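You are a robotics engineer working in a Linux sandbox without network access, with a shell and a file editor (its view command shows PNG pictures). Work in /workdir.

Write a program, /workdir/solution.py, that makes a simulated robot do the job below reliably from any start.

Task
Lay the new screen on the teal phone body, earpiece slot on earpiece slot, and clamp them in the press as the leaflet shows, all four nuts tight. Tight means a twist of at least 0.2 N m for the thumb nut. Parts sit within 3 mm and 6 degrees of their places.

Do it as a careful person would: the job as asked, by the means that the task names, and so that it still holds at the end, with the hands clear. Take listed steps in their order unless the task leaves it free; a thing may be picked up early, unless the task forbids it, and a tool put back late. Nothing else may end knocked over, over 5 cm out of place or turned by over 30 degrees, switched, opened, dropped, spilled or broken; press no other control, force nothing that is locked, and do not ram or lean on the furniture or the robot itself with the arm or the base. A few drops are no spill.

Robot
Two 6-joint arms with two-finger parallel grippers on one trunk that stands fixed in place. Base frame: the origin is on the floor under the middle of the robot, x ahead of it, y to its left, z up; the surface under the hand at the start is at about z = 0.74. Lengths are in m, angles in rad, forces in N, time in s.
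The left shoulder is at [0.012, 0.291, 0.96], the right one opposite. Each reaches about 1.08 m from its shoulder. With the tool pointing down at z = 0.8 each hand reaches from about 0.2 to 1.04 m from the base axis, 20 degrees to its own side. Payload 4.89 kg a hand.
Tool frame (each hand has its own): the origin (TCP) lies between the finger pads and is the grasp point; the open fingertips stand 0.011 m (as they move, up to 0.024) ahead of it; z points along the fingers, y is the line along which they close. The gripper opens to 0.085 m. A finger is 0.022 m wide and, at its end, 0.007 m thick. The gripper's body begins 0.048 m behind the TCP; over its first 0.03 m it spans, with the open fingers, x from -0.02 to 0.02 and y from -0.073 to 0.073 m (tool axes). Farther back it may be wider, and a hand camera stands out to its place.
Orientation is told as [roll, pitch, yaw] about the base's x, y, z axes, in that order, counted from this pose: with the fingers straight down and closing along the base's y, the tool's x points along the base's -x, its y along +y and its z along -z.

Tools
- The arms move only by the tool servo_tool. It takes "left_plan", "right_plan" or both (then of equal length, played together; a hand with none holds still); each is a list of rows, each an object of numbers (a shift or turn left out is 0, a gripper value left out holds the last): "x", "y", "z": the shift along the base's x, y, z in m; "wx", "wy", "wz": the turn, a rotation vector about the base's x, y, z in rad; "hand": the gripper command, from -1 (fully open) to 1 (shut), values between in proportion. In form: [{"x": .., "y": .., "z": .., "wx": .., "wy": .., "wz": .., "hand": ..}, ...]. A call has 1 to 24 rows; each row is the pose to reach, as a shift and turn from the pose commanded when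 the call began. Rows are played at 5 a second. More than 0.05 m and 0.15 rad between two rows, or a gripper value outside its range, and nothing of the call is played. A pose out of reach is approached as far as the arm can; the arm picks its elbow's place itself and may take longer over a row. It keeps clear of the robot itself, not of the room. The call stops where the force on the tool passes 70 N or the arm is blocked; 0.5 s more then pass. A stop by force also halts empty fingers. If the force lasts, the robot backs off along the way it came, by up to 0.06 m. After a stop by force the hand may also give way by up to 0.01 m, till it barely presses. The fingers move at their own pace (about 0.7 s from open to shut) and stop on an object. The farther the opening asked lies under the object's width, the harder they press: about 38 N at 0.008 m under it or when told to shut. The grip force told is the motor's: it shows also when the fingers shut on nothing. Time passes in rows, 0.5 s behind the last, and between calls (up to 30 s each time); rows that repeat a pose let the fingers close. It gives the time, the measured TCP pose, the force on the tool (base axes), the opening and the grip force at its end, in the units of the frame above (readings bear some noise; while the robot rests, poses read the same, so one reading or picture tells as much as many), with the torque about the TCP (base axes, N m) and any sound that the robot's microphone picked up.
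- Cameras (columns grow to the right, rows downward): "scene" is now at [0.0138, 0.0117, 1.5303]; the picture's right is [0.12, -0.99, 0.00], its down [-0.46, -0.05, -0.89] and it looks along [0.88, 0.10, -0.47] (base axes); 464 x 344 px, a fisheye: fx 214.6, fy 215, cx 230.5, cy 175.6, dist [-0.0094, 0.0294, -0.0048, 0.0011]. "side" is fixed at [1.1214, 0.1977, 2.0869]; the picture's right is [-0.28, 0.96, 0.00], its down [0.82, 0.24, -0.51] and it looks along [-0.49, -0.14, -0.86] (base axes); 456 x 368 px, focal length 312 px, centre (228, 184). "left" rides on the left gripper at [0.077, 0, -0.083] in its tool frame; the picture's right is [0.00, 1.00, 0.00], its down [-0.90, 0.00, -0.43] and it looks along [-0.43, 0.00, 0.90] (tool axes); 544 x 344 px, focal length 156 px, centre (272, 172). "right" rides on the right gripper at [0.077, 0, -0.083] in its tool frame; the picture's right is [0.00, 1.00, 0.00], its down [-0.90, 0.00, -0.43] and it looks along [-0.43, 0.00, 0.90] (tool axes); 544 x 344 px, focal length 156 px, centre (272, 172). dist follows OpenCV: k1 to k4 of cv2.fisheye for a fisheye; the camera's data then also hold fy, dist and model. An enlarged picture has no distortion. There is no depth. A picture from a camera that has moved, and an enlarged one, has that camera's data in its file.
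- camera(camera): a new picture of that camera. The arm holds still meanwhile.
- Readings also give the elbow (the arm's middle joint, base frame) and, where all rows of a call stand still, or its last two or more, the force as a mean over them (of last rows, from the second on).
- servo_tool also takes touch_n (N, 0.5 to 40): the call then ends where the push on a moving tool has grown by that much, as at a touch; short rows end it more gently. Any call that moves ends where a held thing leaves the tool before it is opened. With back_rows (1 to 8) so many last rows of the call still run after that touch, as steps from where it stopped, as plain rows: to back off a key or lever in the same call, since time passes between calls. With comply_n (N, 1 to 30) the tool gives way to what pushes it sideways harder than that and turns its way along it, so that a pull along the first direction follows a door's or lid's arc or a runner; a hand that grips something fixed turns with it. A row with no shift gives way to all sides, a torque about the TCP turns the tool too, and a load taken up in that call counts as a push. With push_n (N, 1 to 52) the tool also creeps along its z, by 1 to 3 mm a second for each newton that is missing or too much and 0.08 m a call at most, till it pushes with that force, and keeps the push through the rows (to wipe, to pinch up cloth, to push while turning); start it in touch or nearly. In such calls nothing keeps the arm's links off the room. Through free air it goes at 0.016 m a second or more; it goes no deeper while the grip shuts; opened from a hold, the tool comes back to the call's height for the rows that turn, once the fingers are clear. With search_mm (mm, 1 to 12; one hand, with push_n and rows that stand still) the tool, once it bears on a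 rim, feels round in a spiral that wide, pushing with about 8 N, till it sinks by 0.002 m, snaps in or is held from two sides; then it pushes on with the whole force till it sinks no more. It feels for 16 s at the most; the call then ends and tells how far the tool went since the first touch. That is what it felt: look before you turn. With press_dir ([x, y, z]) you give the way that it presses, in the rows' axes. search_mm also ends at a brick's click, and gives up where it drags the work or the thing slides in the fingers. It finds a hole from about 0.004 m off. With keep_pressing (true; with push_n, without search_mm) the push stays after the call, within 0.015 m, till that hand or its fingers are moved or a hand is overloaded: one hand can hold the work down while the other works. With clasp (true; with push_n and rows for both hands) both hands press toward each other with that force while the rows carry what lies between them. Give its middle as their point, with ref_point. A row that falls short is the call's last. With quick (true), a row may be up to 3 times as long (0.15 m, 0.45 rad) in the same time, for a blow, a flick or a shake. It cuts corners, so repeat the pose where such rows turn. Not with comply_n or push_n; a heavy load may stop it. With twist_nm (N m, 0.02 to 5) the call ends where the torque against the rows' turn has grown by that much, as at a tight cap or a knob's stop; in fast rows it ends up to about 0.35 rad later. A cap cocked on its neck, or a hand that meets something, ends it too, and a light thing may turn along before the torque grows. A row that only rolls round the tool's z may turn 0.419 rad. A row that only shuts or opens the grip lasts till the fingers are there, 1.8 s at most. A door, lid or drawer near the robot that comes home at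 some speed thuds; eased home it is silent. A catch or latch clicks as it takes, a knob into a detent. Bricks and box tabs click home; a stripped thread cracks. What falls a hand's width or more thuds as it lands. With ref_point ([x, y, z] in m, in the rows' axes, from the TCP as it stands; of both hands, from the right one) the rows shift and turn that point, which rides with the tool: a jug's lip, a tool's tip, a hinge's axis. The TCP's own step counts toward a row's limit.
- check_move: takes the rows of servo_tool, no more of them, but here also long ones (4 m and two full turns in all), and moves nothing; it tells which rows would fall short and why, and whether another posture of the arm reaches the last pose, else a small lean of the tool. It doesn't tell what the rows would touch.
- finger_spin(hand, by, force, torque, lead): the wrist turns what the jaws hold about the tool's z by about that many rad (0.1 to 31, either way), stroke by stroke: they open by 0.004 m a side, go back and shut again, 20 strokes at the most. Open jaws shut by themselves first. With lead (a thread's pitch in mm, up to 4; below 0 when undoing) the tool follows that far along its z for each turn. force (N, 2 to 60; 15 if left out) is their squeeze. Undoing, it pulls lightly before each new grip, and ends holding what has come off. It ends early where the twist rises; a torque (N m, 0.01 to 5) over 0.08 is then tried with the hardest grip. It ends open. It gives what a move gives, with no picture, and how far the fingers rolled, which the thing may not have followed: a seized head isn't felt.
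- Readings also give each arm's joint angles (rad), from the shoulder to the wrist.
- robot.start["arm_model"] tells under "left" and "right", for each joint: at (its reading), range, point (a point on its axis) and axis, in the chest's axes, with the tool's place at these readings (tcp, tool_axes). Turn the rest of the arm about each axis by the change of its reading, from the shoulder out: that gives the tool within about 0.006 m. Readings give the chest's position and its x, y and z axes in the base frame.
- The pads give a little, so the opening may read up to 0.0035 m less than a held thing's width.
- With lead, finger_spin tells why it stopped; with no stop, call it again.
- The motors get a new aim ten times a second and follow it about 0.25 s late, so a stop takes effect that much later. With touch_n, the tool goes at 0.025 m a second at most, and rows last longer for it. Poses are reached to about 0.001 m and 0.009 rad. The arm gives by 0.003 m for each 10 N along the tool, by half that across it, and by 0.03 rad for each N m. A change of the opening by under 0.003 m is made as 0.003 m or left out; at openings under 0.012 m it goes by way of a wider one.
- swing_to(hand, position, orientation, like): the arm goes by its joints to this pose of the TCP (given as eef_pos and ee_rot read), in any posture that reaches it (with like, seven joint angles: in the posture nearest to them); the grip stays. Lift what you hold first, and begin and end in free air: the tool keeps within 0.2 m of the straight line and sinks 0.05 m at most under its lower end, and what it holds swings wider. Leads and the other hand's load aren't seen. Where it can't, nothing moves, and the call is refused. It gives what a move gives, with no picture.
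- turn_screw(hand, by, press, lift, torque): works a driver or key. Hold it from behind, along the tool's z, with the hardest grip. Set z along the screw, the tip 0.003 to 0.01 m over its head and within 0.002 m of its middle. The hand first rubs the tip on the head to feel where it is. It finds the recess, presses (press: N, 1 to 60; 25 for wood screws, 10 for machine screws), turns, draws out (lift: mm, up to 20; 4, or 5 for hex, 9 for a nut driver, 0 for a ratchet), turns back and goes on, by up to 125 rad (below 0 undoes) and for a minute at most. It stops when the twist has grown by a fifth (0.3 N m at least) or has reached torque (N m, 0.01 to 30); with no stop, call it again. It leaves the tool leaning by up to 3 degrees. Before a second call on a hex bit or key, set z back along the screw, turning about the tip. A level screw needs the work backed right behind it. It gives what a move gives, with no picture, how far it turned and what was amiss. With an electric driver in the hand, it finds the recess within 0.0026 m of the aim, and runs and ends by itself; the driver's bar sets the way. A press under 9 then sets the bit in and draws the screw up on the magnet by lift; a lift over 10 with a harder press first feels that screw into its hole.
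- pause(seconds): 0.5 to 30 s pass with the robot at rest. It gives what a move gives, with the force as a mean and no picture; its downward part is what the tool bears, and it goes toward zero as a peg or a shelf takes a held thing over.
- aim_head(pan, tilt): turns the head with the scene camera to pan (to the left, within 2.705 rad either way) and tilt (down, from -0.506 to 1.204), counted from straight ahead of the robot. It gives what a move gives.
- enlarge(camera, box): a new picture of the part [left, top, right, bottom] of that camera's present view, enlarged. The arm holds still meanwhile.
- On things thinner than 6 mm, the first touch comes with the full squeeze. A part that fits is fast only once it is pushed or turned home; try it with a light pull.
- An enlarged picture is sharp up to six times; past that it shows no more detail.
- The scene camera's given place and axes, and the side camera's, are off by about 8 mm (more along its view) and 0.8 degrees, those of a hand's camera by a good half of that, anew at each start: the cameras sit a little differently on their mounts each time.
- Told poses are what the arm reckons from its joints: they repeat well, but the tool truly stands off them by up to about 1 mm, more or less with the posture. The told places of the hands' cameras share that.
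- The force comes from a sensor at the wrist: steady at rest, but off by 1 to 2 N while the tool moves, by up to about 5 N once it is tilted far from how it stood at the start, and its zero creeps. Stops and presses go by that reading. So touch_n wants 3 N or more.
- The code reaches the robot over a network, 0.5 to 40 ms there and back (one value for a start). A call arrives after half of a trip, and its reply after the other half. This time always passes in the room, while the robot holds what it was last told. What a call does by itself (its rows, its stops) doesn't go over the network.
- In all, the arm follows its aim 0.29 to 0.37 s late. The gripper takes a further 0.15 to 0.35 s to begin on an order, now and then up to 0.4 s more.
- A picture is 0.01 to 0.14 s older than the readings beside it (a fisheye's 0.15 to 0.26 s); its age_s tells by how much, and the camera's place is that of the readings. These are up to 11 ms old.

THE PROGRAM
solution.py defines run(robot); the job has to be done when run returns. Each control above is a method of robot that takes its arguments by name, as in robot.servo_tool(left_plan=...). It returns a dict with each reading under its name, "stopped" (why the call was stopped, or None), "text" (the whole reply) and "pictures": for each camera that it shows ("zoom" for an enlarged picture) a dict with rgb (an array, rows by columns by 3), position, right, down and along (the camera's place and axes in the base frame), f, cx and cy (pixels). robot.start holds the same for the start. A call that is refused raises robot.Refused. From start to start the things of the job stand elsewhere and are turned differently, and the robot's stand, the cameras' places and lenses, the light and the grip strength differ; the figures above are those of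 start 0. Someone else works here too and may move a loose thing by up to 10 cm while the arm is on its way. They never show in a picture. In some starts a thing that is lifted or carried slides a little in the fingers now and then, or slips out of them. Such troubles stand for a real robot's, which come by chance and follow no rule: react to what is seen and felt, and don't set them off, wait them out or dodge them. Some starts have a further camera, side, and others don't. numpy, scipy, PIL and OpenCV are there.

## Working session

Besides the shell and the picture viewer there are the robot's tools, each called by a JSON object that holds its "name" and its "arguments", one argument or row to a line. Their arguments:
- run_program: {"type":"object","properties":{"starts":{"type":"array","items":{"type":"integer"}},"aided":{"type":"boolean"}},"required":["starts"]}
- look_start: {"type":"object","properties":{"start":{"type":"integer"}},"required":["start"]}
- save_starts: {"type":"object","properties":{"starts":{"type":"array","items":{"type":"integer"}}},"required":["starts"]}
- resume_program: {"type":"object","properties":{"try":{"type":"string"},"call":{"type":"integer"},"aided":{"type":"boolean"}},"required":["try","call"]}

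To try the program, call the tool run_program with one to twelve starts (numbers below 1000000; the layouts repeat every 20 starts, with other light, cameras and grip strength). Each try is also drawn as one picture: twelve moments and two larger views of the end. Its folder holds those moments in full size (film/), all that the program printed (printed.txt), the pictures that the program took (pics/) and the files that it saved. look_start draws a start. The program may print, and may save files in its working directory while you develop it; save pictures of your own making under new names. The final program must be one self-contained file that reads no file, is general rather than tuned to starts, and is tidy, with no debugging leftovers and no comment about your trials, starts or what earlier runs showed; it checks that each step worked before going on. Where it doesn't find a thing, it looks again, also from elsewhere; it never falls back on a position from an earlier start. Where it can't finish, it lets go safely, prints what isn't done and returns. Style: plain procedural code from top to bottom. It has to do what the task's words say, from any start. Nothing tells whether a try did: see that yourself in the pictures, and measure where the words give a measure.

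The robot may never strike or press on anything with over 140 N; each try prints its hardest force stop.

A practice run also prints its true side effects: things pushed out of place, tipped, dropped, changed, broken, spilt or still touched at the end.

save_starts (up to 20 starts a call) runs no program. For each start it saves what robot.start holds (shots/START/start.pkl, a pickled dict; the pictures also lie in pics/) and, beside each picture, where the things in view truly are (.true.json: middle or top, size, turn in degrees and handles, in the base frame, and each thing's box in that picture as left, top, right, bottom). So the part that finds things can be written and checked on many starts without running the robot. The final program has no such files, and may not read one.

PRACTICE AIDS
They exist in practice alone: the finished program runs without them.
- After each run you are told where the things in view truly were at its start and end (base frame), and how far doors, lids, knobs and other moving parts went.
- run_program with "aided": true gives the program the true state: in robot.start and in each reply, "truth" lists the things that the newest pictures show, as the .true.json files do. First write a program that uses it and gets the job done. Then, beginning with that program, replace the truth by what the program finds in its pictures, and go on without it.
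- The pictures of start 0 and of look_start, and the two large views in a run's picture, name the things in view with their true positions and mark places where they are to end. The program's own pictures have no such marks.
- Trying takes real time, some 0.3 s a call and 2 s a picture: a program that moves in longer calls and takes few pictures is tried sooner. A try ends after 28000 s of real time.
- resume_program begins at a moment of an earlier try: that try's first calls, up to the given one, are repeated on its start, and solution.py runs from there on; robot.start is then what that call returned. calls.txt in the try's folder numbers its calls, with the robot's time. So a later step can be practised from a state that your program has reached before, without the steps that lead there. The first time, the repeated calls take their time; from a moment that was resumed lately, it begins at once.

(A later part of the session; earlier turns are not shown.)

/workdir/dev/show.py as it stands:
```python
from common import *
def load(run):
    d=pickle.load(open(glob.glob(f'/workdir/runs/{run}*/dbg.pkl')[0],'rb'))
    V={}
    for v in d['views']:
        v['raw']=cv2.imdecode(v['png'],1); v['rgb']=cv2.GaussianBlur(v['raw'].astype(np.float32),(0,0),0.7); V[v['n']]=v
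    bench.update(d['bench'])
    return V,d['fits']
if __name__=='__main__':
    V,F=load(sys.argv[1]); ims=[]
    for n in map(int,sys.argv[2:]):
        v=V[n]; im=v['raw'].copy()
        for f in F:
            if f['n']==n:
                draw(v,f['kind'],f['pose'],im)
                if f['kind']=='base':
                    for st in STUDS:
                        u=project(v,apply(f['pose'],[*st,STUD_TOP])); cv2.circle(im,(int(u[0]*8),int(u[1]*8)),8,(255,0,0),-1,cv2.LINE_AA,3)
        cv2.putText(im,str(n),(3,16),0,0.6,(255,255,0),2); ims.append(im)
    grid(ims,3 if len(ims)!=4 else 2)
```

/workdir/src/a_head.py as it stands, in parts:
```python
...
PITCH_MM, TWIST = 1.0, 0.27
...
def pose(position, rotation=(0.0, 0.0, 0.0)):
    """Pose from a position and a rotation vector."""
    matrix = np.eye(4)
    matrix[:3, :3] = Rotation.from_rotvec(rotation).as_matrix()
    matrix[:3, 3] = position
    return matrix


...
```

{"name": "run_program", "arguments": {
  "starts": [42,46,29,36],
  "aided": true
}}

```text
start 42: the program ran to its end; ended at 823 s after 394 calls; force stops 0; side effects: none; picture: runs/019_start42/film.png
truly, at the start (base frame, m): press base middle [0.661, -0.184, 0.766], turned -89.0 degrees; silicone bed middle [0.562, 0.029, 0.758], turned -92.0 degrees; bare phone body middle [0.652, 0.026, 0.76], turned -92.0 degrees; new screen middle [0.742, 0.024, 0.757], turned -92.0 degrees; soft pad middle [0.648, -0.404, 0.758], turned -90.0 degrees; pressure plate middle [0.738, -0.404, 0.759], turned -90.0 degrees; clamp bar middle [0.57, -0.408, 0.744], turned 0.0 degrees; clamp bar middle [0.49, -0.411, 0.744], turned -2.0 degrees; stop sleeve middle [0.567, -0.324, 0.751], turned -179.0 degrees; stop sleeve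 middle [0.493, -0.002, 0.751], turned -34.0 degrees; stop sleeve middle [0.475, -0.316, 0.751], turned 122.0 degrees; stop sleeve middle [0.445, 0.012, 0.751], turned 171.0 degrees; thumb nut middle [0.763, -0.175, 0.747], turned -85.0 degrees; thumb nut middle [0.556, -0.241, 0.747], turned -7.0 degrees; thumb nut middle [0.438, -0.224, 0.747], turned 45.0 degrees; thumb nut middle [0.531, -0.17, 0.747], turned -99.0 degrees
truly, at the end (base frame, m): press base middle [0.644, -0.182, 0.766], turned -83.0 degrees; silicone bed middle [0.644, -0.182, 0.756], turned -83.0 degrees; bare phone body middle [0.644, -0.181, 0.762], turned -83.0 degrees; new screen middle [0.644, -0.182, 0.765], turned -83.0 degrees; soft pad middle [0.644, -0.182, 0.768], turned 97.0 degrees; pressure plate middle [0.645, -0.182, 0.773], turned 97.0 degrees; clamp bar middle [0.648, -0.222, 0.781], turned 97.0 degrees; clamp bar middle [0.639, -0.143, 0.781], turned 97.0 degrees; stop sleeve middle [0.693, -0.217, 0.765], turned -171.0 degrees; stop sleeve middle [0.604, -0.226, 0.765], turned -95.0 degrees; stop sleeve middle [0.596, -0.147, 0.765], turned -153.0 degrees; stop sleeve middle [0.683, -0.137, 0.765], turned 138.0 degrees; thumb nut middle [0.692, -0.216, 0.792], turned -122.0 degrees; thumb nut middle [0.596, -0.147, 0.794], turned 157.0 degrees; thumb nut middle [0.438, -0.224, 0.747], turned 45.0 degrees; thumb nut middle [0.531, -0.17, 0.747], turned -99.0 degrees
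Not done: the nut is not in its place

start 46: the program ran to its end; ended at 1128 s after 339 calls; force stops 0; side effects: none; picture: runs/019_start46/film.png
truly, at the start (base frame, m): press base middle [0.627, -0.181, 0.766], turned -97.0 degrees; silicone bed middle [0.52, 0.015, 0.758], turned -90.0 degrees; bare phone body middle [0.61, 0.015, 0.76], turned -90.0 degrees; new screen middle [0.7, 0.015, 0.757], turned -90.0 degrees; soft pad middle [0.62, -0.399, 0.758], turned -72.0 degrees; pressure plate middle [0.705, -0.371, 0.759], turned -72.0 degrees; clamp bar middle [0.465, -0.398, 0.744], turned -20.0 degrees; clamp bar middle [0.525, -0.343, 0.744], turned -2.0 degrees; stop sleeve middle [0.477, -0.295, 0.751], turned 53.0 degrees; stop sleeve middle [0.531, -0.158, 0.751], turned -51.0 degrees; stop sleeve middle [0.767, 0.012, 0.751], turned 22.0 degrees; stop sleeve middle [0.527, -0.223, 0.751], turned 119.0 degrees; thumb nut middle [0.487, -0.159, 0.747], turned 112.0 degrees; thumb nut middle [0.728, -0.205, 0.747], turned 102.0 degrees; thumb nut middle [0.434, -0.093, 0.747], turned 78.0 degrees; thumb nut middle [0.445, 0.051, 0.747], turned -162.0 degrees
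truly, at the end (base frame, m): press base middle [0.625, -0.181, 0.766], turned -96.0 degrees; silicone bed middle [0.625, -0.181, 0.756], turned -97.0 degrees; bare phone body middle [0.625, -0.181, 0.762], turned -97.0 degrees; new screen middle [0.625, -0.181, 0.765], turned -97.0 degrees; soft pad middle [0.625, -0.181, 0.768], turned 83.0 degrees; pressure plate middle [0.625, -0.18, 0.773], turned 84.0 degrees; clamp bar middle [0.63, -0.141, 0.781], turned -97.0 degrees; clamp bar middle [0.62, -0.22, 0.781], turned 84.0 degrees; stop sleeve middle [0.577, -0.215, 0.765], turned -36.0 degrees; stop sleeve middle [0.665, -0.226, 0.765], turned -62.0 degrees; stop sleeve middle [0.673, -0.146, 0.765], turned 46.0 degrees; stop sleeve middle [0.586, -0.136, 0.765], turned -160.0 degrees; thumb nut middle [0.586, -0.136, 0.792], turned 134.0 degrees; thumb nut middle [0.664, -0.226, 0.792], turned -78.0 degrees; thumb nut middle [0.577, -0.216, 0.792], turned -76.0 degrees; thumb nut middle [0.673, -0.146, 0.792], turned 163.0 degrees

start 29: the program ran to its end; ended at 273 s after 201 calls; force stops 0; side effects: none; picture: runs/019_start29/film.png
truly, at the start (base frame, m): press base middle [0.746, -0.17, 0.766], turned -88.0 degrees; silicone bed middle [0.618, 0.032, 0.758], turned -89.0 degrees; bare phone body middle [0.708, 0.034, 0.76], turned -89.0 degrees; new screen middle [0.798, 0.035, 0.757], turned -89.0 degrees; soft pad middle [0.745, -0.416, 0.758], turned -68.0 degrees; pressure plate middle [0.829, -0.382, 0.759], turned -68.0 degrees; clamp bar middle [0.562, -0.406, 0.744], turned 1.0 degrees; clamp bar middle [0.61, -0.398, 0.744], turned 6.0 degrees; stop sleeve middle [0.836, -0.076, 0.751], turned -56.0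 degrees; stop sleeve middle [0.558, -0.246, 0.751], turned 74.0 degrees; stop sleeve middle [0.653, -0.344, 0.751], turned 116.0 degrees; stop sleeve middle [0.54, 0.06, 0.751], turned 164.0 degrees; thumb nut middle [0.628, -0.241, 0.747], turned 143.0 degrees; thumb nut middle [0.608, -0.155, 0.747], turned -102.0 degrees; thumb nut middle [0.883, -0.135, 0.747], turned 96.0 degrees; thumb nut middle [0.532, -0.319, 0.747], turned -122.0 degrees
truly, at the end (base frame, m): press base middle [0.746, -0.17, 0.766], turned -88.0 degrees; silicone bed middle [0.746, -0.17, 0.756], turned -88.0 degrees; bare phone body middle [0.746, -0.17, 0.762], turned -88.0 degrees; new screen middle [0.746, -0.17, 0.765], turned -89.0 degrees; soft pad middle [0.746, -0.169, 0.768], turned -88.0 degrees; pressure plate middle [0.746, -0.169, 0.773], turned 92.0 degrees; clamp bar middle [0.562, -0.406, 0.744], turned 1.0 degrees; clamp bar middle [0.593, -0.399, 0.744], turned -1.0 degrees; stop sleeve middle [0.792, -0.208, 0.765], turned -46.0 degrees; stop sleeve middle [0.703, -0.211, 0.765], turned -29.0 degrees; stop sleeve middle [0.701, -0.13, 0.765], turned -164.0 degrees; stop sleeve middle [0.788, -0.128, 0.765], turned 135.0 degrees; thumb nut middle [0.628, -0.241, 0.747], turned 143.0 degrees; thumb nut middle [0.608, -0.155, 0.747], turned -102.0 degrees; thumb nut middle [0.883, -0.135, 0.747], turned 96.0 degrees; thumb nut middle [0.532, -0.319, 0.747], turned -122.0 degrees
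Not done: the hand has no room to take the bar

start 36: the program ran to its end; ended at 1097 s after 345 calls; force stops 0; side effects: none; picture: runs/019_start36/film.png
truly, at the start (base frame, m): press base middle [0.689, -0.211, 0.766], turned -93.0 degrees; silicone bed middle [0.601, -0.02, 0.758], turned -86.0 degrees; bare phone body middle [0.691, -0.014, 0.76], turned -86.0 degrees; new screen middle [0.781, -0.008, 0.757], turned -86.0 degrees; soft pad middle [0.679, -0.392, 0.758], turned -98.0 degrees; pressure plate middle [0.768, -0.404, 0.759], turned -98.0 degrees; clamp bar middle [0.511, -0.508, 0.744], turned 177.0 degrees; clamp bar middle [0.575, -0.445, 0.744], turned -14.0 degrees; stop sleeve middle [0.55, -0.337, 0.751], turned 14.0 degrees; stop sleeve middle [0.573, -0.236, 0.751], turned -4.0 degrees; stop sleeve middle [0.496, -0.008, 0.751], turned -123.0 degrees; stop sleeve middle [0.501, -0.318, 0.751], turned -180.0 degrees; thumb nut middle [0.55, -0.133, 0.747], turned 56.0 degrees; thumb nut middle [0.795, -0.155, 0.747], turned -37.0 degrees; thumb nut middle [0.5, -0.094, 0.747], turned -82.0 degrees; thumb nut middle [0.528, -0.194, 0.747], turned -177.0 degrees
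truly, at the end (base frame, m): press base middle [0.687, -0.211, 0.766], turned -93.0 degrees; silicone bed middle [0.687, -0.211, 0.756], turned -93.0 degrees; bare phone body middle [0.688, -0.21, 0.762], turned -93.0 degrees; new screen middle [0.688, -0.211, 0.765], turned -93.0 degrees; soft pad middle [0.687, -0.211, 0.768], turned 87.0 degrees; pressure plate middle [0.687, -0.211, 0.773], turned 87.0 degrees; clamp bar middle [0.69, -0.172, 0.781], turned 87.0 degrees; clamp bar middle [0.685, -0.251, 0.781], turned 87.0 degrees; stop sleeve middle [0.646, -0.169, 0.765], turned 113.0 degrees; stop sleeve middle [0.73, -0.253, 0.765], turned -10.0 degrees; stop sleeve middle [0.734, -0.173, 0.765], turned -164.0 degrees; stop sleeve middle [0.641, -0.248, 0.765], turned 87.0 degrees; thumb nut middle [0.646, -0.168, 0.792], turned 81.0 degrees; thumb nut middle [0.729, -0.253, 0.792], turned -69.0 degrees; thumb nut middle [0.734, -0.173, 0.792], turned -115.0 degrees; thumb nut middle [0.641, -0.248, 0.792], turned 50.0 degrees
```

```bash
cd /workdir; ls -d runs/019*; for r in runs/019*; do ls -l --time-style=full-iso $r/solution.py $r/log.txt | cut -c35-; done
```

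```text
runs/019_start29
runs/019_start36
runs/019_start42
runs/019_start46
6-12-24 21:05:35.415235402 +0000 runs/019_start29/log.txt
6-12-24 21:01:24.971344746 +0000 runs/019_start29/solution.py
6-12-24 21:24:22.263289273 +0000 runs/019_start36/log.txt
6-12-24 21:01:24.423304739 +0000 runs/019_start36/solution.py
6-12-24 21:19:06.935274198 +0000 runs/019_start42/log.txt
6-12-24 21:01:19.574429414 +0000 runs/019_start42/solution.py
6-12-24 21:27:08.583297224 +0000 runs/019_start46/log.txt
6-12-24 21:01:24.818643649 +0000 runs/019_start46/solution.py
```

```bash
cd /workdir; cat > dev/lg.sh <<'E'
#!/bin/bash
grep -v "\] fit \|follow_base True\|\] gripped\|find_wall\|feel_table True\|\] label\|calibrate True" /workdir/runs/$1*/log.txt | sed 's/; the commanded pose[^|[]*//; s/, tilt: [^]]*\]//; s/stopped in row//; s/(right hand)//; s/the twist at the wrist rose to the torque asked for/TWIST/g; s/it sank and bears again, or is held from two sides/SANK/g' | cut -c1-${2:-170}
E
dev/lg.sh 019_start42 | grep -v "slide\|is_seated.*True\|\] off" | cut -c1-190
```

```text
[30 t46] survey bed562,28 bod652,28 scr742,22 pad649,-404 pla736,-404 bar569,-409 bar489,-411 nut437,-224 nut762,-175 nut531,-171 nut556,-241 sle567,-325 sle473,-316 sle4
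[33 t55] plan bed [ 0.  0. 88.] [ 0.6612 -0.1852  0.7537] | w 0.0704 g 0.0
[37 t62] lifted bed | w 0.0589 g 27.0
[44 t70] put bed 0.0001 | w 0.0589 g 26.3
[51 t76] plan body [ 0.  0. 88.] [ 0.6612 -0.1849  0.7577] | w 0.0707 g 0.0
[55 t84] lifted body | w 0.0589 g 29.0
[62 t92] put body 0.0002 | w 0.0589 g 29.5
[69 t98] plan screen [ 0.  0. 88.] [ 0.6612 -0.1851  0.7647] | w 0.0685 g 0.0
[73 t106] lifted screen | w 0.0555 g 23.3
[78 t112] put screen 0.0001 | w 0.0555 g 23.1
[86 t122] plan pad [  0.   0. -90.] [ 0.6613 -0.1851  0.7667] | w 0.0707 g 0.1
[90 t130] lifted pad | w 0.0592 g 26.2
[96 t141] put pad -0.0003 | w 0.0592 g 26.5
[104 t151] plan plate [  0.   0. -90.] [ 0.661  -0.185   0.7707] | w 0.0707 g 0.0
[108 t159] lifted plate | w 0.0589 g 28.9
[114 t169] put plate 0.0001 | w 0.0589 g 29.2
[121 t176] plan sleeve [0. 0. 0.] [ 0.7063 -0.2243  0.7537] | w 0.0245 g 0.1
[125 t183] lifted sleeve | w 0.0161 g 19.0
[132 t192] put sleeve 0.0003 | w 0.0161 g 18.8
[138 t198] plan sleeve [0. 0. 0.] [ 0.6161 -0.146   0.7537] | w 0.0239 g 0.1
[142 t204] lifted sleeve | w 0.0155 g 21.3
[147 t212] put sleeve -0.0002 | w 0.0155 g 20.5
[153 t218] plan sleeve [0. 0. 0.] [ 0.6172 -0.2261  0.7537] | w 0.0245 g 0.1
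[157 t225] lifted sleeve | w 0.0155 g 26.9
[162 t232] put sleeve -0.0 | w 0.0152 g 25.6
[168 t240] plan sleeve [ 0.  0. 45.] [ 0.7052 -0.1443  0.7537] | w 0.0239 g 0.0
[182 t258] survey bar569,-409 bar489,-413 nut437,-224 nut762,-176 nut531,-171 nut556,-242 sle498,75 | w 0.0853 g 0.1
[185 t265] plan sleeve [ 0.  0. 45.] [ 0.7052 -0.1443  0.7537] | w 0.0245 g 0.0
[189 t272] lifted sleeve | w 0.0155 g 26.8
[194 t278] put sleeve -0.0002 | w 0.0155 g 26.2
[200 t285] plan bar [  0.   0. -91.] [ 0.6621 -0.2252  0.7767] | w 0.0295 g 0.1
[204 t293] lifted bar | w 0.018 g 22.5
[209 t299] put bar 0.0054 | w 0.018 g 22.5
[210 t307] STOP servo_tool  3 : SANK[0.6641, -0.2253, 0.8008] | w 0.018 g 22.3
[210 t307] search 0.0  3 : SANK[-0.396, 0.897] stopped in row 3 (right hand): SANK; the commanded pose is now the measured one | w 0.018 g 22.3
[217 t312] put bar 0.019 | w 0.018 g 21.7
[218 t319] STOP servo_tool  3 : SANK[0.6632, -0.2255, 0.8006] | w 0.018 g 22.6
[218 t319] search 0.001  3 : SANK[-0.396, 0.897] stopped in row 3 (right hand): SANK; the commanded pose is now the measured one | w 0.018 g 22.6
[225 t327] plan bar [  0.   0. -93.] [ 0.6609 -0.145   0.7767] | w 0.0301 g 0.0
[229 t334] lifted bar | w 0.018 g 21.2
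[236 t344] put bar -0.0001 | w 0.018 g 20.6
[244 t349] put bar 0.0148 | w 0.018 g 20.9
[245 t356] STOP servo_tool  3 : SANK[0.6602, -0.145, 0.8012] | w 0.018 g 20.7
[245 t356] search 0.0004  3 : SANK[-0.396, 0.897] stopped in row 3 (right hand): SANK; the commanded pose is now the measured one | w 0.018 g 20.7
[252 t361] plan nut [0. 0. 0.] [ 0.7066 -0.2245  0.7847] | w 0.0341 g 0.0
[256 t369] lifted nut | w 0.026 g 26.5
[263 t375] put nut -0.0025 | w 0.0257 g 25.5
[264 t430] spin [ 0.7057 -0.2251  0.815 ]  fingers rolled: 14.992 strokes: 6 | w 0.0387 g 0.0
[265 t494] spin [ 0.7061 -0.225   0.8139]  fingers rolled: 14.992 strokes: 6 | w 0.0391 g 0.0
[266 t544] STOP finger_spin TWIST [0.7065, -0.225, 0.8137] | w 0.0363 g 0.0
[266 t544] spin [ 0.7065 -0.225   0.8137]  fingers rolled: 8.587 strokes: 5 stopped: TWIST | w 0.0363 g 0.0
[269 t549] STOP servo_tool  10 : the torque grew by the amount asked[0.7062, -0.2251, 0.8139] | w 0.0239 g 29.4
[269 t549] resists True [-0.04, -0.03, -0.09] -0.314  10 : the torque grew by the amount asked| w 0.0239 g 29.4
[273 t557] STOP servo_tool  16 : the torque grew by the amount asked[0.7064, -0.2251, 0.814] | w 0.0239 g 29.8
[273 t557] resists True [0.02, 0.01, -0.08] -0.518  16 : the torque grew by the amount asked| w 0.0239 g 29.8
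[279 t562] plan nut [0. 0. 0.] [ 0.6164 -0.1458  0.7847] | w 0.0344 g 0.0
[284 t571] lifted nut | w 0.0257 g 22.5
[290 t578] put nut -0.0013 | w 0.0257 g 22.8
[291 t634] spin [ 0.6154 -0.1464  0.8227]  fingers rolled: 14.992 strokes: 6 | w 0.0384 g 0.0
[292 t688] STOP finger_spin the grip shut on nothing [0.6153, -0.1471, 0.8251] | w 0.0 g 24.5
[292 t688] spin [ 0.6153 -0.1471  0.8251]  fingers rolled: 8.186 strokes: 5 stopped: the grip shut on nothing | w 0.0 g 24.5
[294 t692] resists False [-0.06, 0.04, -0.02] -0.004 None | w 0.0 g 24.8
[297 t697] resists False [0.04, 0.08, 0.0] 0.002 None | w 0.0 g 24.2
[300 t701] resists False [-0.09, 0.06, -0.01] 0.001 None | w 0.0 g 24.3
[303 t705] resists False [-0.02, 0.04, -0.01] -0.0 None | w 0.0 g 24.4
[306 t710] resists False [-0.03, 0.0, -0.02] -0.001 None | w 0.0 g 23.9
[311 t717] plan nut [0. 0. 0.] [ 0.6159 -0.1461  0.7847] | w 0.0341 g 0.1
[315 t722] STOP servo_tool  2 : the held thing left the tool[0.6187, -0.1463, 0.8397] | w 0.0177 g 0.0
[315 t722] lifted nut | w 0.0177 g 0.0
[319 t726] plan nut [0. 0. 0.] [ 0.6159 -0.1461  0.7847] | w 0.0344 g 0.0
[323 t732] STOP servo_tool  2 : the held thing left the tool[0.606, -0.1468, 0.8405] | w 0.017 g 0.2
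[323 t732] lifted nut | w 0.017 g 0.2
[334 t742] survey nut437,-224 nut531,-171 nut593,-164 | w 0.0849 g 0.0
[344 t756] survey nut437,-225 nut531,-171 nut594,-165 | w 0.0853 g 0.1
[354 t770] survey nut437,-225 nut531,-172 nut593,-165 | w 0.0853 g 0.1
[364 t783] survey nut437,-225 nut531,-172 nut593,-164 | w 0.0849 g 0.0
[374 t797] survey nut437,-225 nut531,-172 nut593,-164 | w 0.0843 g 0.1
[384 t809] survey nut437,-224 nut531,-171 nut593,-165 | w 0.0849 g 0.1
[394 t823] survey nut437,-224 nut531,-171 nut593,-164 | w 0.0849 g 0.0
```

```bash
cd /workdir; dev/lg.sh 019_start29 | tail -8;  dev/lg.sh 019_start36 | grep "nut\|spin\|resists\|search" | grep -v "plan\|lifted\|slide\|STOP" | cut -c1-150; grep -h "lifted bed" runs/019*/log.txt; grep -h "\] off" runs/019*/log.txt | cut -c1-100
```

```text
[178 t241] plan sleeve [ 0.  0. 30.] [ 0.7883 -0.1286  0.7536] | w 0.0241 g 0.0
[182 t248] lifted sleeve | w 0.0158 g 29.5
[184 t250] slide sleeve 0.9839 0.0623 [ 0.0528  0.0384 -0.1431] | w 0.0158 g 29.1
[187 t254] put sleeve 0.0005 | w 0.0158 g 29.5
[190 t256] is_seated sleeve True | w 0.0241 g 0.0
[193 t261] plan bar [  0.   0. -84.] [ 0.7466 -0.2099  0.7766] | w 0.0299 g 0.1
[197 t268] STOP servo_tool  4 : the held thing left the tool[0.6088, -0.3986, 0.8396] | w 0.0101 g 0.1
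[197 t268] lifted bar | w 0.0101 g 0.1
[30 t45] survey bed599,-19 bod689,-13 scr779,-7 pad680,-391 pla767,-403 bar573,-445 bar511,-507 nut500,-93 nut529,-192 nut794,-154 nut550,-132 sle495,
[210 t287] search 0.0005  3 : SANK[-0.449, 0.881] stopped in row 3 (right hand): SANK; the commanded pose is now the measured one | w 0.018 g 29.7
[237 t327] search 0.0008  3 : SANK[-0.449, 0.881] stopped in row 3 (right hand): SANK; the commanded pose is now the measured one | w 0.018 g 29.7
[253 t343] put nut -0.0019 | w 0.0255 g 25.6
[254 t397] spin [ 0.7316 -0.2536  0.8174]  fingers rolled: 14.992 strokes: 6 | w 0.0385 g 0.0
[255 t460] spin [ 0.7314 -0.2532  0.8156]  fingers rolled: 14.992 strokes: 6 | w 0.038 g 0.0
[256 t507] spin [ 0.7313 -0.2535  0.8145]  fingers rolled: 7.732 strokes: 5 stopped: TWIST | w 0.036 g 0.0
[259 t511] resists True [-0.09, 0.0, -0.24] -0.25  8 : the torque grew by the amount asked| w 0.024 g 42.5
[263 t516] resists True [-0.12, -0.03, -0.23] -0.012  3 : the torque grew by the amount asked| w 0.026 g 42.7
[266 t518] is_seated nut True | w 0.0375 g 0.1
[278 t534] put nut -0.0021 | w 0.024 g 23.8
[279 t587] spin [ 0.6471 -0.1694  0.8162]  fingers rolled: 14.992 strokes: 6 | w 0.036 g 0.0
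[280 t651] spin [ 0.6472 -0.1686  0.8157]  fingers rolled: 14.992 strokes: 7 | w 0.036 g 0.0
[281 t691] spin [ 0.647 -0.169  0.815]  fingers rolled: 7.854 strokes: 5 stopped: TWIST | w 0.036 g 0.1
[285 t699] resists True [-0.23, -0.02, -0.24] -0.021  2 : the torque grew by the amount asked| w 0.026 g 43.5
[289 t704] resists True [-0.16, 0.0, 0.04] 0.001  2 : the torque grew by the amount asked| w 0.0248 g 42.7
[292 t706] is_seated nut True | w 0.0375 g 0.0
[304 t724] put nut -0.0023 | w 0.026 g 31.6
[305 t787] spin [ 0.6422 -0.2487  0.8168]  fingers rolled: 14.992 strokes: 6 | w 0.0387 g 0.0
[306 t850] spin [ 0.642  -0.2486  0.8155]  fingers rolled: 14.992 strokes: 7 | w 0.0387 g 0.0
[307 t891] spin [ 0.6418 -0.2485  0.8145]  fingers rolled: 8.011 strokes: 5 stopped: TWIST | w 0.0393 g 0.0
[310 t895] resists True [-0.2, -0.12, -0.24] -0.264  9 : the torque grew by the amount asked| w 0.024 g 42.3
[314 t900] resists True [-0.2, -0.1, -0.17] -0.019  3 : the torque grew by the amount asked| w 0.026 g 42.8
[317 t903] is_seated nut True | w 0.0375 g 0.0
[331 t922] put nut -0.0028 | w 0.0255 g 24.8
[332 t975] spin [ 0.7338 -0.1734  0.8139]  fingers rolled: 14.992 strokes: 6 | w 0.038 g 0.1
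[333 t1037] spin [ 0.7339 -0.1731  0.8113]  fingers rolled: 14.992 strokes: 6 | w 0.0355 g 0.1
[334 t1083] spin [ 0.7338 -0.1729  0.8108]  fingers rolled: 7.557 strokes: 5 stopped: TWIST | w 0.036 g 0.1
[337 t1088] resists True [-0.09, 0.0, -0.24] -0.255  8 : the torque grew by the amount asked| w 0.024 g 42.8
[341 t1092] resists True [-0.05, -0.06, -0.23] -0.019  2 : the torque grew by the amount asked| w 0.026 g 42.8
[344 t1094] is_seated nut True | w 0.0375 g 0.1
[38 t65] lifted bed | w 0.0587 g 43.5
[37 t61] lifted bed | w 0.0592 g 29.1
[37 t62] lifted bed | w 0.0589 g 27.0
[37 t62] lifted bed | w 0.0588 g 26.3
[45 t72] off [ 0.1036  0.2038 -0.201 ] [-0.1718 -0.2293  0.1481] | w 0.0587 g 44.2
[63 t94] off [ 0.7171 -0.2989  0.5981] [ 0.      0.1146 -0.1706] | w 0.0587 g 44.1
[81 t114] off [-0.0271 -0.7187 -0.0028] [ 0.0002  0.2865 -0.2662] | w 0.0554 g 43.9
[99 t136] off [-0.1705  0.0917  0.0081] [ 0.0006 -0.2086  0.2271] | w 0.0587 g 43.7
[117 t163] off [0.0805 0.0136 0.4002] [-0.1146  0.0002 -0.1178] | w 0.0587 g 43.6
[45 t68] off [ 0.2715 -0.1665  0.4002] [-0.1773 -1.4301 -0.2757] | w 0.0592 g 29.6
[63 t90] off [-0.0888  0.4765  0.1968] [0.1142 0.4585 0.1461] | w 0.0592 g 31.7
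[80 t110] off [-0.0649  0.0612  0.4048] [ 0.0585  0.4009 -0.0515] | w 0.056 g 26.2
[100 t140] off [ 0.1186 -0.2463  0.4685] [0.4003 0.8159 0.1707] | w 0.0587 g 31.0
[119 t168] off [ 0.5279 -0.2005  0.2   ] [0.     0.     0.0605] | w 0.0592 g 31.6
[211 t287] off [-1.7657  1.3382 -0.8009] [ 0.0135 -0.2894 -0.338 ] | w 0.018 g 29.7
[238 t327] off [ 1.6115 -1.0509  0.2784] [-0.3562 -0.9733  0.256 ] | w 0.018 g 29.7
[45 t70] off [ 0.281  -0.5645  0.1015] [ 0.1144 -0.1148 -0.0004] | w 0.0589 g 26.3
[63 t92] off [-0.211  -0.0091  0.2   ] [-0.      0.     -0.0951] | w 0.0589 g 29.5
[79 t112] off [-0.5235 -0.2604  0.0983] [0.0001 0.1719 0.1184] | w 0.0555 g 23.1
[97 t141] off [-0.1223  0.1979 -0.3   ] [0.     0.     0.2914] | w 0.0592 g 26.5
[115 t169] off [-0.2478 -0.5594  0.0981] [-0.2289  0.2294  0.1784] | w 0.0589 g 29.2
[211 t307] off [-2.0509  0.3393  0.7863] [-0.0489  1.8395 -1.2468] | w 0.018 g 22.3
[219 t319] off [-0.8233  0.8454  0.9581] [-0.0369  0.3737 -0.3004] | w 0.018 g 22.6
[237 t344] off [-3.4474 -0.0077  2.5568] [-0.1199  6.8619 -0.5718] | w 0.018 g 20.6
[246 t356] off [-2.0412 -0.1302  0.5071] [ 0.0204  1.7023 -0.5712] | w 0.018 g 20.7
[43 t68] off [ 0.1484 -0.1217  0.0017] [-0.2858  0.173   0.0065] | w 0.0588 g 26.4
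[61 t89] off [0.0039 0.3173 0.3002] [-0.0001 -0.0573  0.0984] | w 0.0588 g 33.4
[79 t110] off [0.3678 0.3111 0.2002] [ 0.0573 -0.      0.1502] | w 0.0555 g 26.1
[97 t136] off [0.0573 0.4402 0.7429] [-0.1756  1.2311 -0.4476] | w 0.0588 g 29.8
[126 t177] off [-0.4574  0.6301  0.4994] [-0.1146  0.0004  0.1056] | w 0.0588 g 34.0
[209 t284] off [ 0.0908 -0.229   0.1758] [ 0.2864 -0.1721  0.202 ] | w 0.018 g 23.9
[228 t314] off [ 2.0251 -0.697   0.5012] [ 0.0013  0.6848 -0.9824] | w 0.018 g 23.7
```

```bash
cd /workdir; for r in 42 46 29 36; do echo == $r; grep -h "\] slide" runs/019_start$r/log.txt | awk '$6>0.6 || $5<0.7' | cut -c1-90; done; grep -h "left the tool\|SOUND" runs/019*/log.txt | cut -c1-100; grep -h "\] put \(sleeve\|nut\|bar\)" runs/019*/log.txt | awk '{printf "%s:%s ", $4, $5}'; echo; grep -h "fit bar" runs/019_start42/log.txt | cut -c1-120
```

```text
== 42
[206 t296] slide bar 0.9444 0.9569 [-0.3563 -0.0137  0.9402] | w 0.018 g 22.3
[211 t307] slide bar 0.9444 1.3654 [0.3268 0.1572 0.6762] | w 0.018 g 22.3
[214 t309] slide bar 1.0 0.8965 [-0.7132 -0.0358  0.3818] | w 0.018 g 22.4
[237 t344] slide bar 0.9231 4.5818 [-2.9674  0.2686  2.6312] | w 0.018 g 20.6
[240 t346] slide bar 0.9444 3.348 [ 2.5678 -0.2091 -1.2863] | w 0.018 g 21.1
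[246 t356] slide bar 0.9216 1.2914 [-1.3114  0.0662  0.0951] | w 0.018 g 20.7
[286 t574] slide nut 0.791 4.3414 [ 1.0709  0.0434 -8.0773] | w 0.0257 g 23.0
== 46
[93 t132] slide pad 0.9559 0.919 [ 0.2871 -0.0878 -0.7057] | w 0.0588 g 30.1
[97 t136] slide pad 0.9701 0.8432 [-0.2219  0.1265  0.843 ] | w 0.0588 g 29.8
[221 t301] slide bar 0.9818 1.0939 [0.4389 0.0158 1.008 ] | w 0.018 g 23.6
== 29
[93 t130] slide pad 0.9878 0.7149 [-0.1468 -0.233  -0.8707] | w 0.0587 g 43.9
== 36
[39 t62] slide bed 0.973 0.955 [-0.3439 -0.0119 -0.8329] | w 0.0592 g 29.5
[45 t68] slide bed 0.9583 0.8422 [ 0.2894 -0.016   0.7348] | w 0.0592 g 29.6
[94 t134] slide pad 0.9714 1.0366 [ 0.6166  0.1389 -0.6325] | w 0.0587 g 30.8
[100 t140] slide pad 0.9853 0.6559 [-0.1943 -0.0792  0.5847] | w 0.0587 g 31.0
[206 t280] slide bar 0.8909 1.2789 [-0.3902 -0.0766  1.2206] | w 0.018 g 29.9
[211 t287] slide bar 0.9273 0.762 [-0.8846  0.0918 -1.2808] | w 0.018 g 29.7
[231 t315] slide bar 0.9394 0.9924 [0.6558 0.1116 0.5564] | w 0.018 g 29.4
[238 t327] slide bar 0.9091 0.9124 [-0.7185  0.0074 -0.5034] | w 0.018 g 29.7
[197 t268] STOP servo_tool stopped in row 4 (right hand): the held thing left the tool; the commande
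[221 t301] STOP servo_tool stopped in row 4 (right hand): the held thing left the tool; the commande
[315 t722] STOP servo_tool stopped in row 2 (right hand): the held thing left the tool; the commande
[323 t732] STOP servo_tool stopped in row 2 (right hand): the held thing left the tool; the commande
[109 t155] STOP servo_tool stopped in row 6 (right hand): the held thing left the tool; the commande
sleeve:0.0004 sleeve:0.0001 sleeve:0.0032 sleeve:-0.0005 sleeve:0.0005 sleeve:-0.0004 sleeve:0.0004 sleeve:0.0003 sleeve:-0.0004 bar:0.0067 bar:0.0059 nut:-0.0019 nut:-0.0021 nut:-0.0023 nut:-0.0028 sleeve:0.0003 sleeve:-0.0002 sleeve:-0.0 sleeve:-0.0002 bar:0.0054 bar:0.019 bar:-0.0001 bar:0.0148 nut:-0.0025 nut:-0.0013 sleeve:-0.0002 sleeve:0.0007 sleeve:-0.0006 sleeve:-0.0002 bar:0.0001 bar:0.0057 nut:-0.0025 nut:-0.0026 nut:-0.002 nut:-0.0028 
[199 t284] fit bar q 0.85 d [1.62 0.12 1.55] [ 0.   0.  -0.7] vs truth [-0.8  0.5  1.2] tilt 0 | w 0.0295 g 0.1
[199 t284] fit bar q 0.85 d [-1.07 -0.15  0.  ] [ 0.   0.  -0.1] vs truth [-0.6 -0.5 -0.3] tilt 0 | w 0.0295 g 0.1
[203 t291] fit bar q 0.98 d [-0.78  0.26  0.  ] [ 0.   0.  -0.1] vs truth [-0.9 -1.3 -0.3] tilt 0 | w 0.018 g 22.2
[203 t291] fit bar q 1.00 d [ 1.22 -0.03  0.35] [-0.  -3.1  0.2] vs truth [-0.8 -0.3  0. ] tilt 0 | w 0.018 g 22.2
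[206 t296] fit bar q 0.94 d [-0.36 -0.01  0.94] [0.  1.6 0. ] vs truth [-0.2 -1.   0.1] tilt 0 | w 0.018 g 22.3
[211 t307] fit bar q 0.94 d [0.33 0.16 0.68] [-0.   3.  -0.4] vs truth [-0.3 -1.6  0.8] tilt 0 | w 0.018 g 22.3
[214 t309] fit bar q 1.00 d [-0.71 -0.04  0.38] [0.  0.5 0.1] vs truth [ 0.9 -0.6  1.4] tilt 2 | w 0.018 g 22.4
[219 t319] fit bar q 0.87 d [-0.82 -0.05 -0.74] [-0.  -0.1  0.2] vs truth [ 1.7 -0.7  0.2] tilt 0 | w 0.018 g 22.6
[219 t319] fit bar q 0.75 d [ 0.58 -0.03 -0.33] [0.  0.3 0.1] vs truth [ 4.3 -0.7  0.5] tilt 0 | w 0.018 g 22.6
[219 t319] fit bar q 0.87 d [-3.82 -0.03 -0.31] [0.  0.5 0.1] vs truth [ 0.7 -0.7  0.7] tilt 0 | w 0.018 g 22.6
[219 t319] fit bar q 0.65 d [-0.62  0.18  1.42] [-0.   4.4 -0.4] vs truth [ 9.3 -0.8  2. ] tilt 0 | w 0.018 g 22.6
[219 t319] fit bar q 0.70 d [ 0.18 -0.02 -0.7 ] [-0.  -0.1  0.2] vs truth [-7.3 -0.9  0.7] tilt 0 | w 0.018 g 22.6
[222 t322] fit bar q 0.89 d [ 1.13 -0.67  2.23] [0.  0.  0.1] vs truth [ 2.2 -0.6  1.9] tilt 0 | w 0.0301 g 0.1
[224 t326] fit bar q 0.85 d [-0.41 -0.14  0.33] [ 0.   0.  -2.7] vs truth [-0.5 -0.5  0. ] tilt 0 | w 0.0301 g 0.1
[224 t326] fit bar q 0.84 d [-0.2  -0.04  0.  ] [ 0.  0. -0.] vs truth [-0.5 -0.7 -0.3] tilt 0 | w 0.0301 g 0.1
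[228 t333] fit bar q 0.93 d [-0.92 -0.23  0.  ] [ 0.   0.  -0.2] vs truth [-0.3 -1.6 -0.3] tilt 0 | w 0.018 g 21.0
[228 t333] fit bar q 0.98 d [1.19 0.04 0.87] [ 0.  -2.6 -0.1] vs truth [-0.3 -0.6  0.5] tilt 0 | w 0.018 g 21.0
[231 t338] fit bar q 0.98 d [-0.01 -0.02  0.14] [0.  0.  0.1] vs truth [ 0.1 -0.7  0.7] tilt 0 | w 0.018 g 20.7
[237 t344] fit bar q 0.92 d [-2.97  0.27  2.63] [-0.   6.6 -0.6] vs truth [ 2.6 -1.4  2.9] tilt 0 | w 0.018 g 20.6
[240 t346] fit bar q 0.94 d [ 2.57 -0.21 -1.29] [-0.  -4.5  0.6] vs truth [ 0.6 -1.3  1. ] tilt 7 | w 0.018 g 21.1
[246 t356] fit bar q 0.92 d [-1.31  0.07  0.1 ] [0.  1.1 0. ] vs truth [ 1.6 -1.1  1. ] tilt 0 | w 0.018 g 20.7
[249 t359] fit bar q 0.89 d [0.46 0.28 1.63] [ 0.   0.  -0.5] vs truth [ 1.1 -1.   1.3] tilt 0 | w 0.0301 g 0.0
```

```bash
cd /workdir/dev; grep -n "fit bar\|fit nut" ../runs/019_start42/log.txt | awk '{print $1,$4}' | tr '\n' ' '; python3 show.py 019_start42 203 206 211 255 258 333
```

```text
164:[199 bar 165:[199 bar 168:[203 bar 169:[203 bar 171:[206 bar 178:[211 bar 181:[214 bar 188:[219 bar 189:[219 bar 190:[219 bar 191:[219 bar 192:[219 bar 195:[222 bar 197:[224 bar 198:[224 bar 201:[228 bar 202:[228 bar 204:[231 bar 209:[237 bar 212:[240 bar 219:[246 bar 222:[249 bar 224:[251 nut 225:[251 nut 228:[255 nut 229:[255 nut 231:[258 nut 232:[258 nut 233:[258 nut 234:[258 nut 235:[258 nut 248:[276 nut 250:[278 nut 251:[278 nut 254:[283 nut 255:[283 nut 257:[286 nut 258:[286 nut 259:[286 nut 260:[286 nut 261:[286 nut 274:[310 nut 275:[310 nut 278:[314 nut 279:[314 nut 282:[318 nut 283:[318 nut 286:[322 nut 287:[322 nut 290:[326 nut 291:[326 nut Traceback (most recent call last):
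  File "/workdir/dev/show.py", line 12, in <module>
    v=V[n]; im=v['raw'].copy()
      ~^^^
KeyError: 333
```

View /workdir/m1.png

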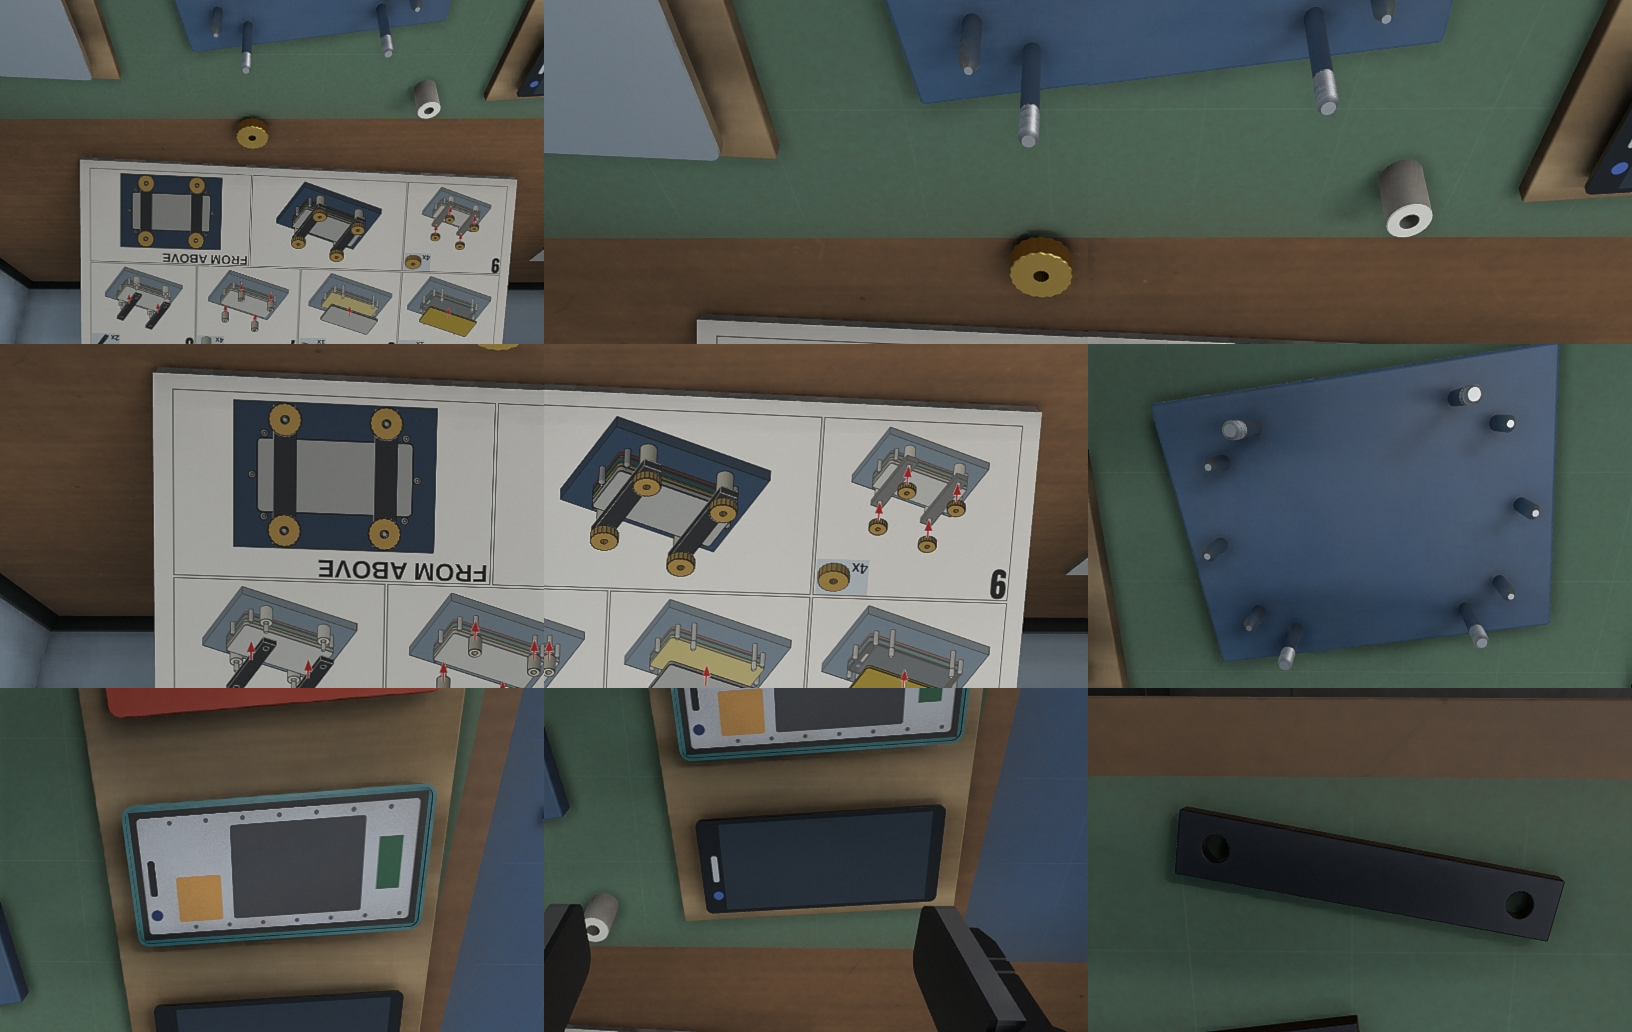

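```bash
cd /workdir/dev; sed -i 's/        v=V\[n\]; im=/        n=min(V,key=lambda k:abs(k-n)); v=V[n]; im=/' show.py; sed -n '/plan plate/,/is_seated plate/p' ../runs/019_start46/log.txt | cut -c1-150;  sed -n '/\[283 /,/\[290 /p' ../runs/019_start42/log.txt | cut -c1-130; python3 show.py 019_start42 199 203 206 283 286 325
```

```text
[104 t146] plan plate [  0.   0. -72.] [ 0.6269 -0.1815  0.771 ] | w 0.0708 g 0.0
[106 t152] gripped plate | w 0.0588 g 33.4
[107 t152] fit plate q 0.86 d [ 1.19 -0.04  0.  ] [0.  0.  0.1] vs truth [-0.2  0.5 -0. ] tilt 0 | w 0.0588 g 33.4
[107 t152] fit plate q 1.00 d [0.05 0.21 1.03] [-0.   0.4 -0. ] vs truth [-0.4  0.5  1. ] tilt 0 | w 0.0588 g 33.4
[108 t153] lifted plate | w 0.0588 g 32.8
[109 t155] STOP servo_tool stopped in row 6 (right hand): the held thing left the tool; the commanded pose is now the measured one [0.6859, -0.3241, 0
[113 t158] fit plate q 0.99 d [-0.86  1.41  1.08] [0.  0.  1.2] vs truth [-0.6 -0.3  1.1] tilt 0 | w 0.0717 g 0.0
[113 t158] fit plate q 0.70 d [-0.21 -0.25  0.  ] [ 0.   0.  -0.1] vs truth [-0.3 -0.3 -0. ] tilt 0 | w 0.0717 g 0.0
[114 t160] plan plate [  0.   0. -49.] [ 0.6269 -0.1815  0.771 ] | w 0.0717 g 0.1
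[116 t166] gripped plate | w 0.0588 g 33.0
[117 t166] fit plate q 0.91 d [-0.03  0.19  0.  ] [0.  0.  0.1] vs truth [-0.4 -0.4 -0. ] tilt 0 | w 0.0588 g 33.0
[117 t166] fit plate q 0.97 d [0.22 0.09 0.37] [-0.  -0.5  0.1] vs truth [-0.6 -0.3  0.3] tilt 0 | w 0.0588 g 33.0
[118 t167] lifted plate | w 0.0588 g 32.9
[120 t172] fit plate q 1.00 d [-0.03 -0.02 -0.09] [0.  0.1 0. ] vs truth [ 0.1 -1.5  0.4] tilt 0 | w 0.0588 g 33.8
[120 t172] slide plate 1.0 0.0459 [-0.035  -0.0227 -0.0853] | w 0.0588 g 33.8
[121 t172] fit base q 0.94 d [ 0.09 -0.38  0.  ] [ 0.  0. -0.] vs truth [ -0.5  -0.6 -19. ] tilt 0 | w 0.0588 g 33.8
[121 t172] follow_base True | w 0.0588 g 33.8
[125 t177] put plate 0.0005 | w 0.0588 g 34.0
[126 t177] fit plate q 1.00 d [-0.14 -0.03 -0.09] [-0.   0.5 -0.1] vs truth [ 0.2 -1.3  0.7] tilt 0 | w 0.0588 g 34.0
[126 t177] slide plate 1.0 0.1909 [-0.1357 -0.0262 -0.0927] | w 0.0588 g 34.0
[126 t177] off [-0.4574  0.6301  0.4994] [-0.1146  0.0004  0.1056] | w 0.0588 g 34.0
[129 t180] fit plate q 1.00 d [0.23 0.54 0.53] [0.  0.  0.1] vs truth [-0.  -0.9  0.5] tilt 1 | w 0.0711 g 0.0
[129 t180] is_seated plate True | w 0.0711 g 0.0
[283 t569] fit nut q 0.85 d [ 0.66 -0.02  0.  ] [0. 0. 0.] vs truth [ 0.7 -0.3 -0.3] tilt 1 | w 0.0257 g 23.3
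[283 t569] fit nut q 0.87 d [-1.95 -0.09  2.32] [0.  0.8 0. ] vs truth [-1.2 -0.4  2. ] tilt 1 | w 0.0257 g 23.3
[284 t571] lifted nut | w 0.0257 g 22.5
[286 t574] fit nut q 0.79 d [ 1.07  0.04 -8.08] [-0.   0.1  0. ] vs truth [-0.1 -1.2  0.4] tilt 1 | w 0.0257 g 23.0
[286 t574] fit nut q 0.77 d [ 4.07 -0.01 -7.03] [0.  1.1 0. ] vs truth [-0.  -2.   1.5] tilt 1 | w 0.0257 g 23.0
[286 t574] fit nut q 0.37 d [-13.82   0.02  13.83] [-0.  12.1  0. ] vs truth [  0.1 -10.2  22.3] tilt 1 | w 0.0257 g 23.0
[286 t574] fit nut q 0.74 d [10.57 -0.29 -5.61] [  0.  -23.4  -0. ] vs truth [ 0.3 -2.4  2.3] tilt 1 | w 0.0257 g 23.0
[286 t574] fit nut q 0.36 d [ 5.79  0.21 -5.25] [ 0.   0.9 -0. ] vs truth [-0.4 11.7  3. ] tilt 1 | w 0.0257 g 23.0
[286 t574] slide nut 0.791 4.3414 [ 1.0709  0.0434 -8.0773] | w 0.0257 g 23.0
[287 t574] fit base q 1.00 d [ 0.43 -0.67  0.  ] [ 0.   0.  -0.2] vs truth [ -0.1  -0.5 -19.3] tilt 0 | w 0.0257 g 23.0
[287 t574] follow_base True | w 0.0257 g 23.0
[290 t578] put nut -0.0013 | w 0.0257 g 22.8
```

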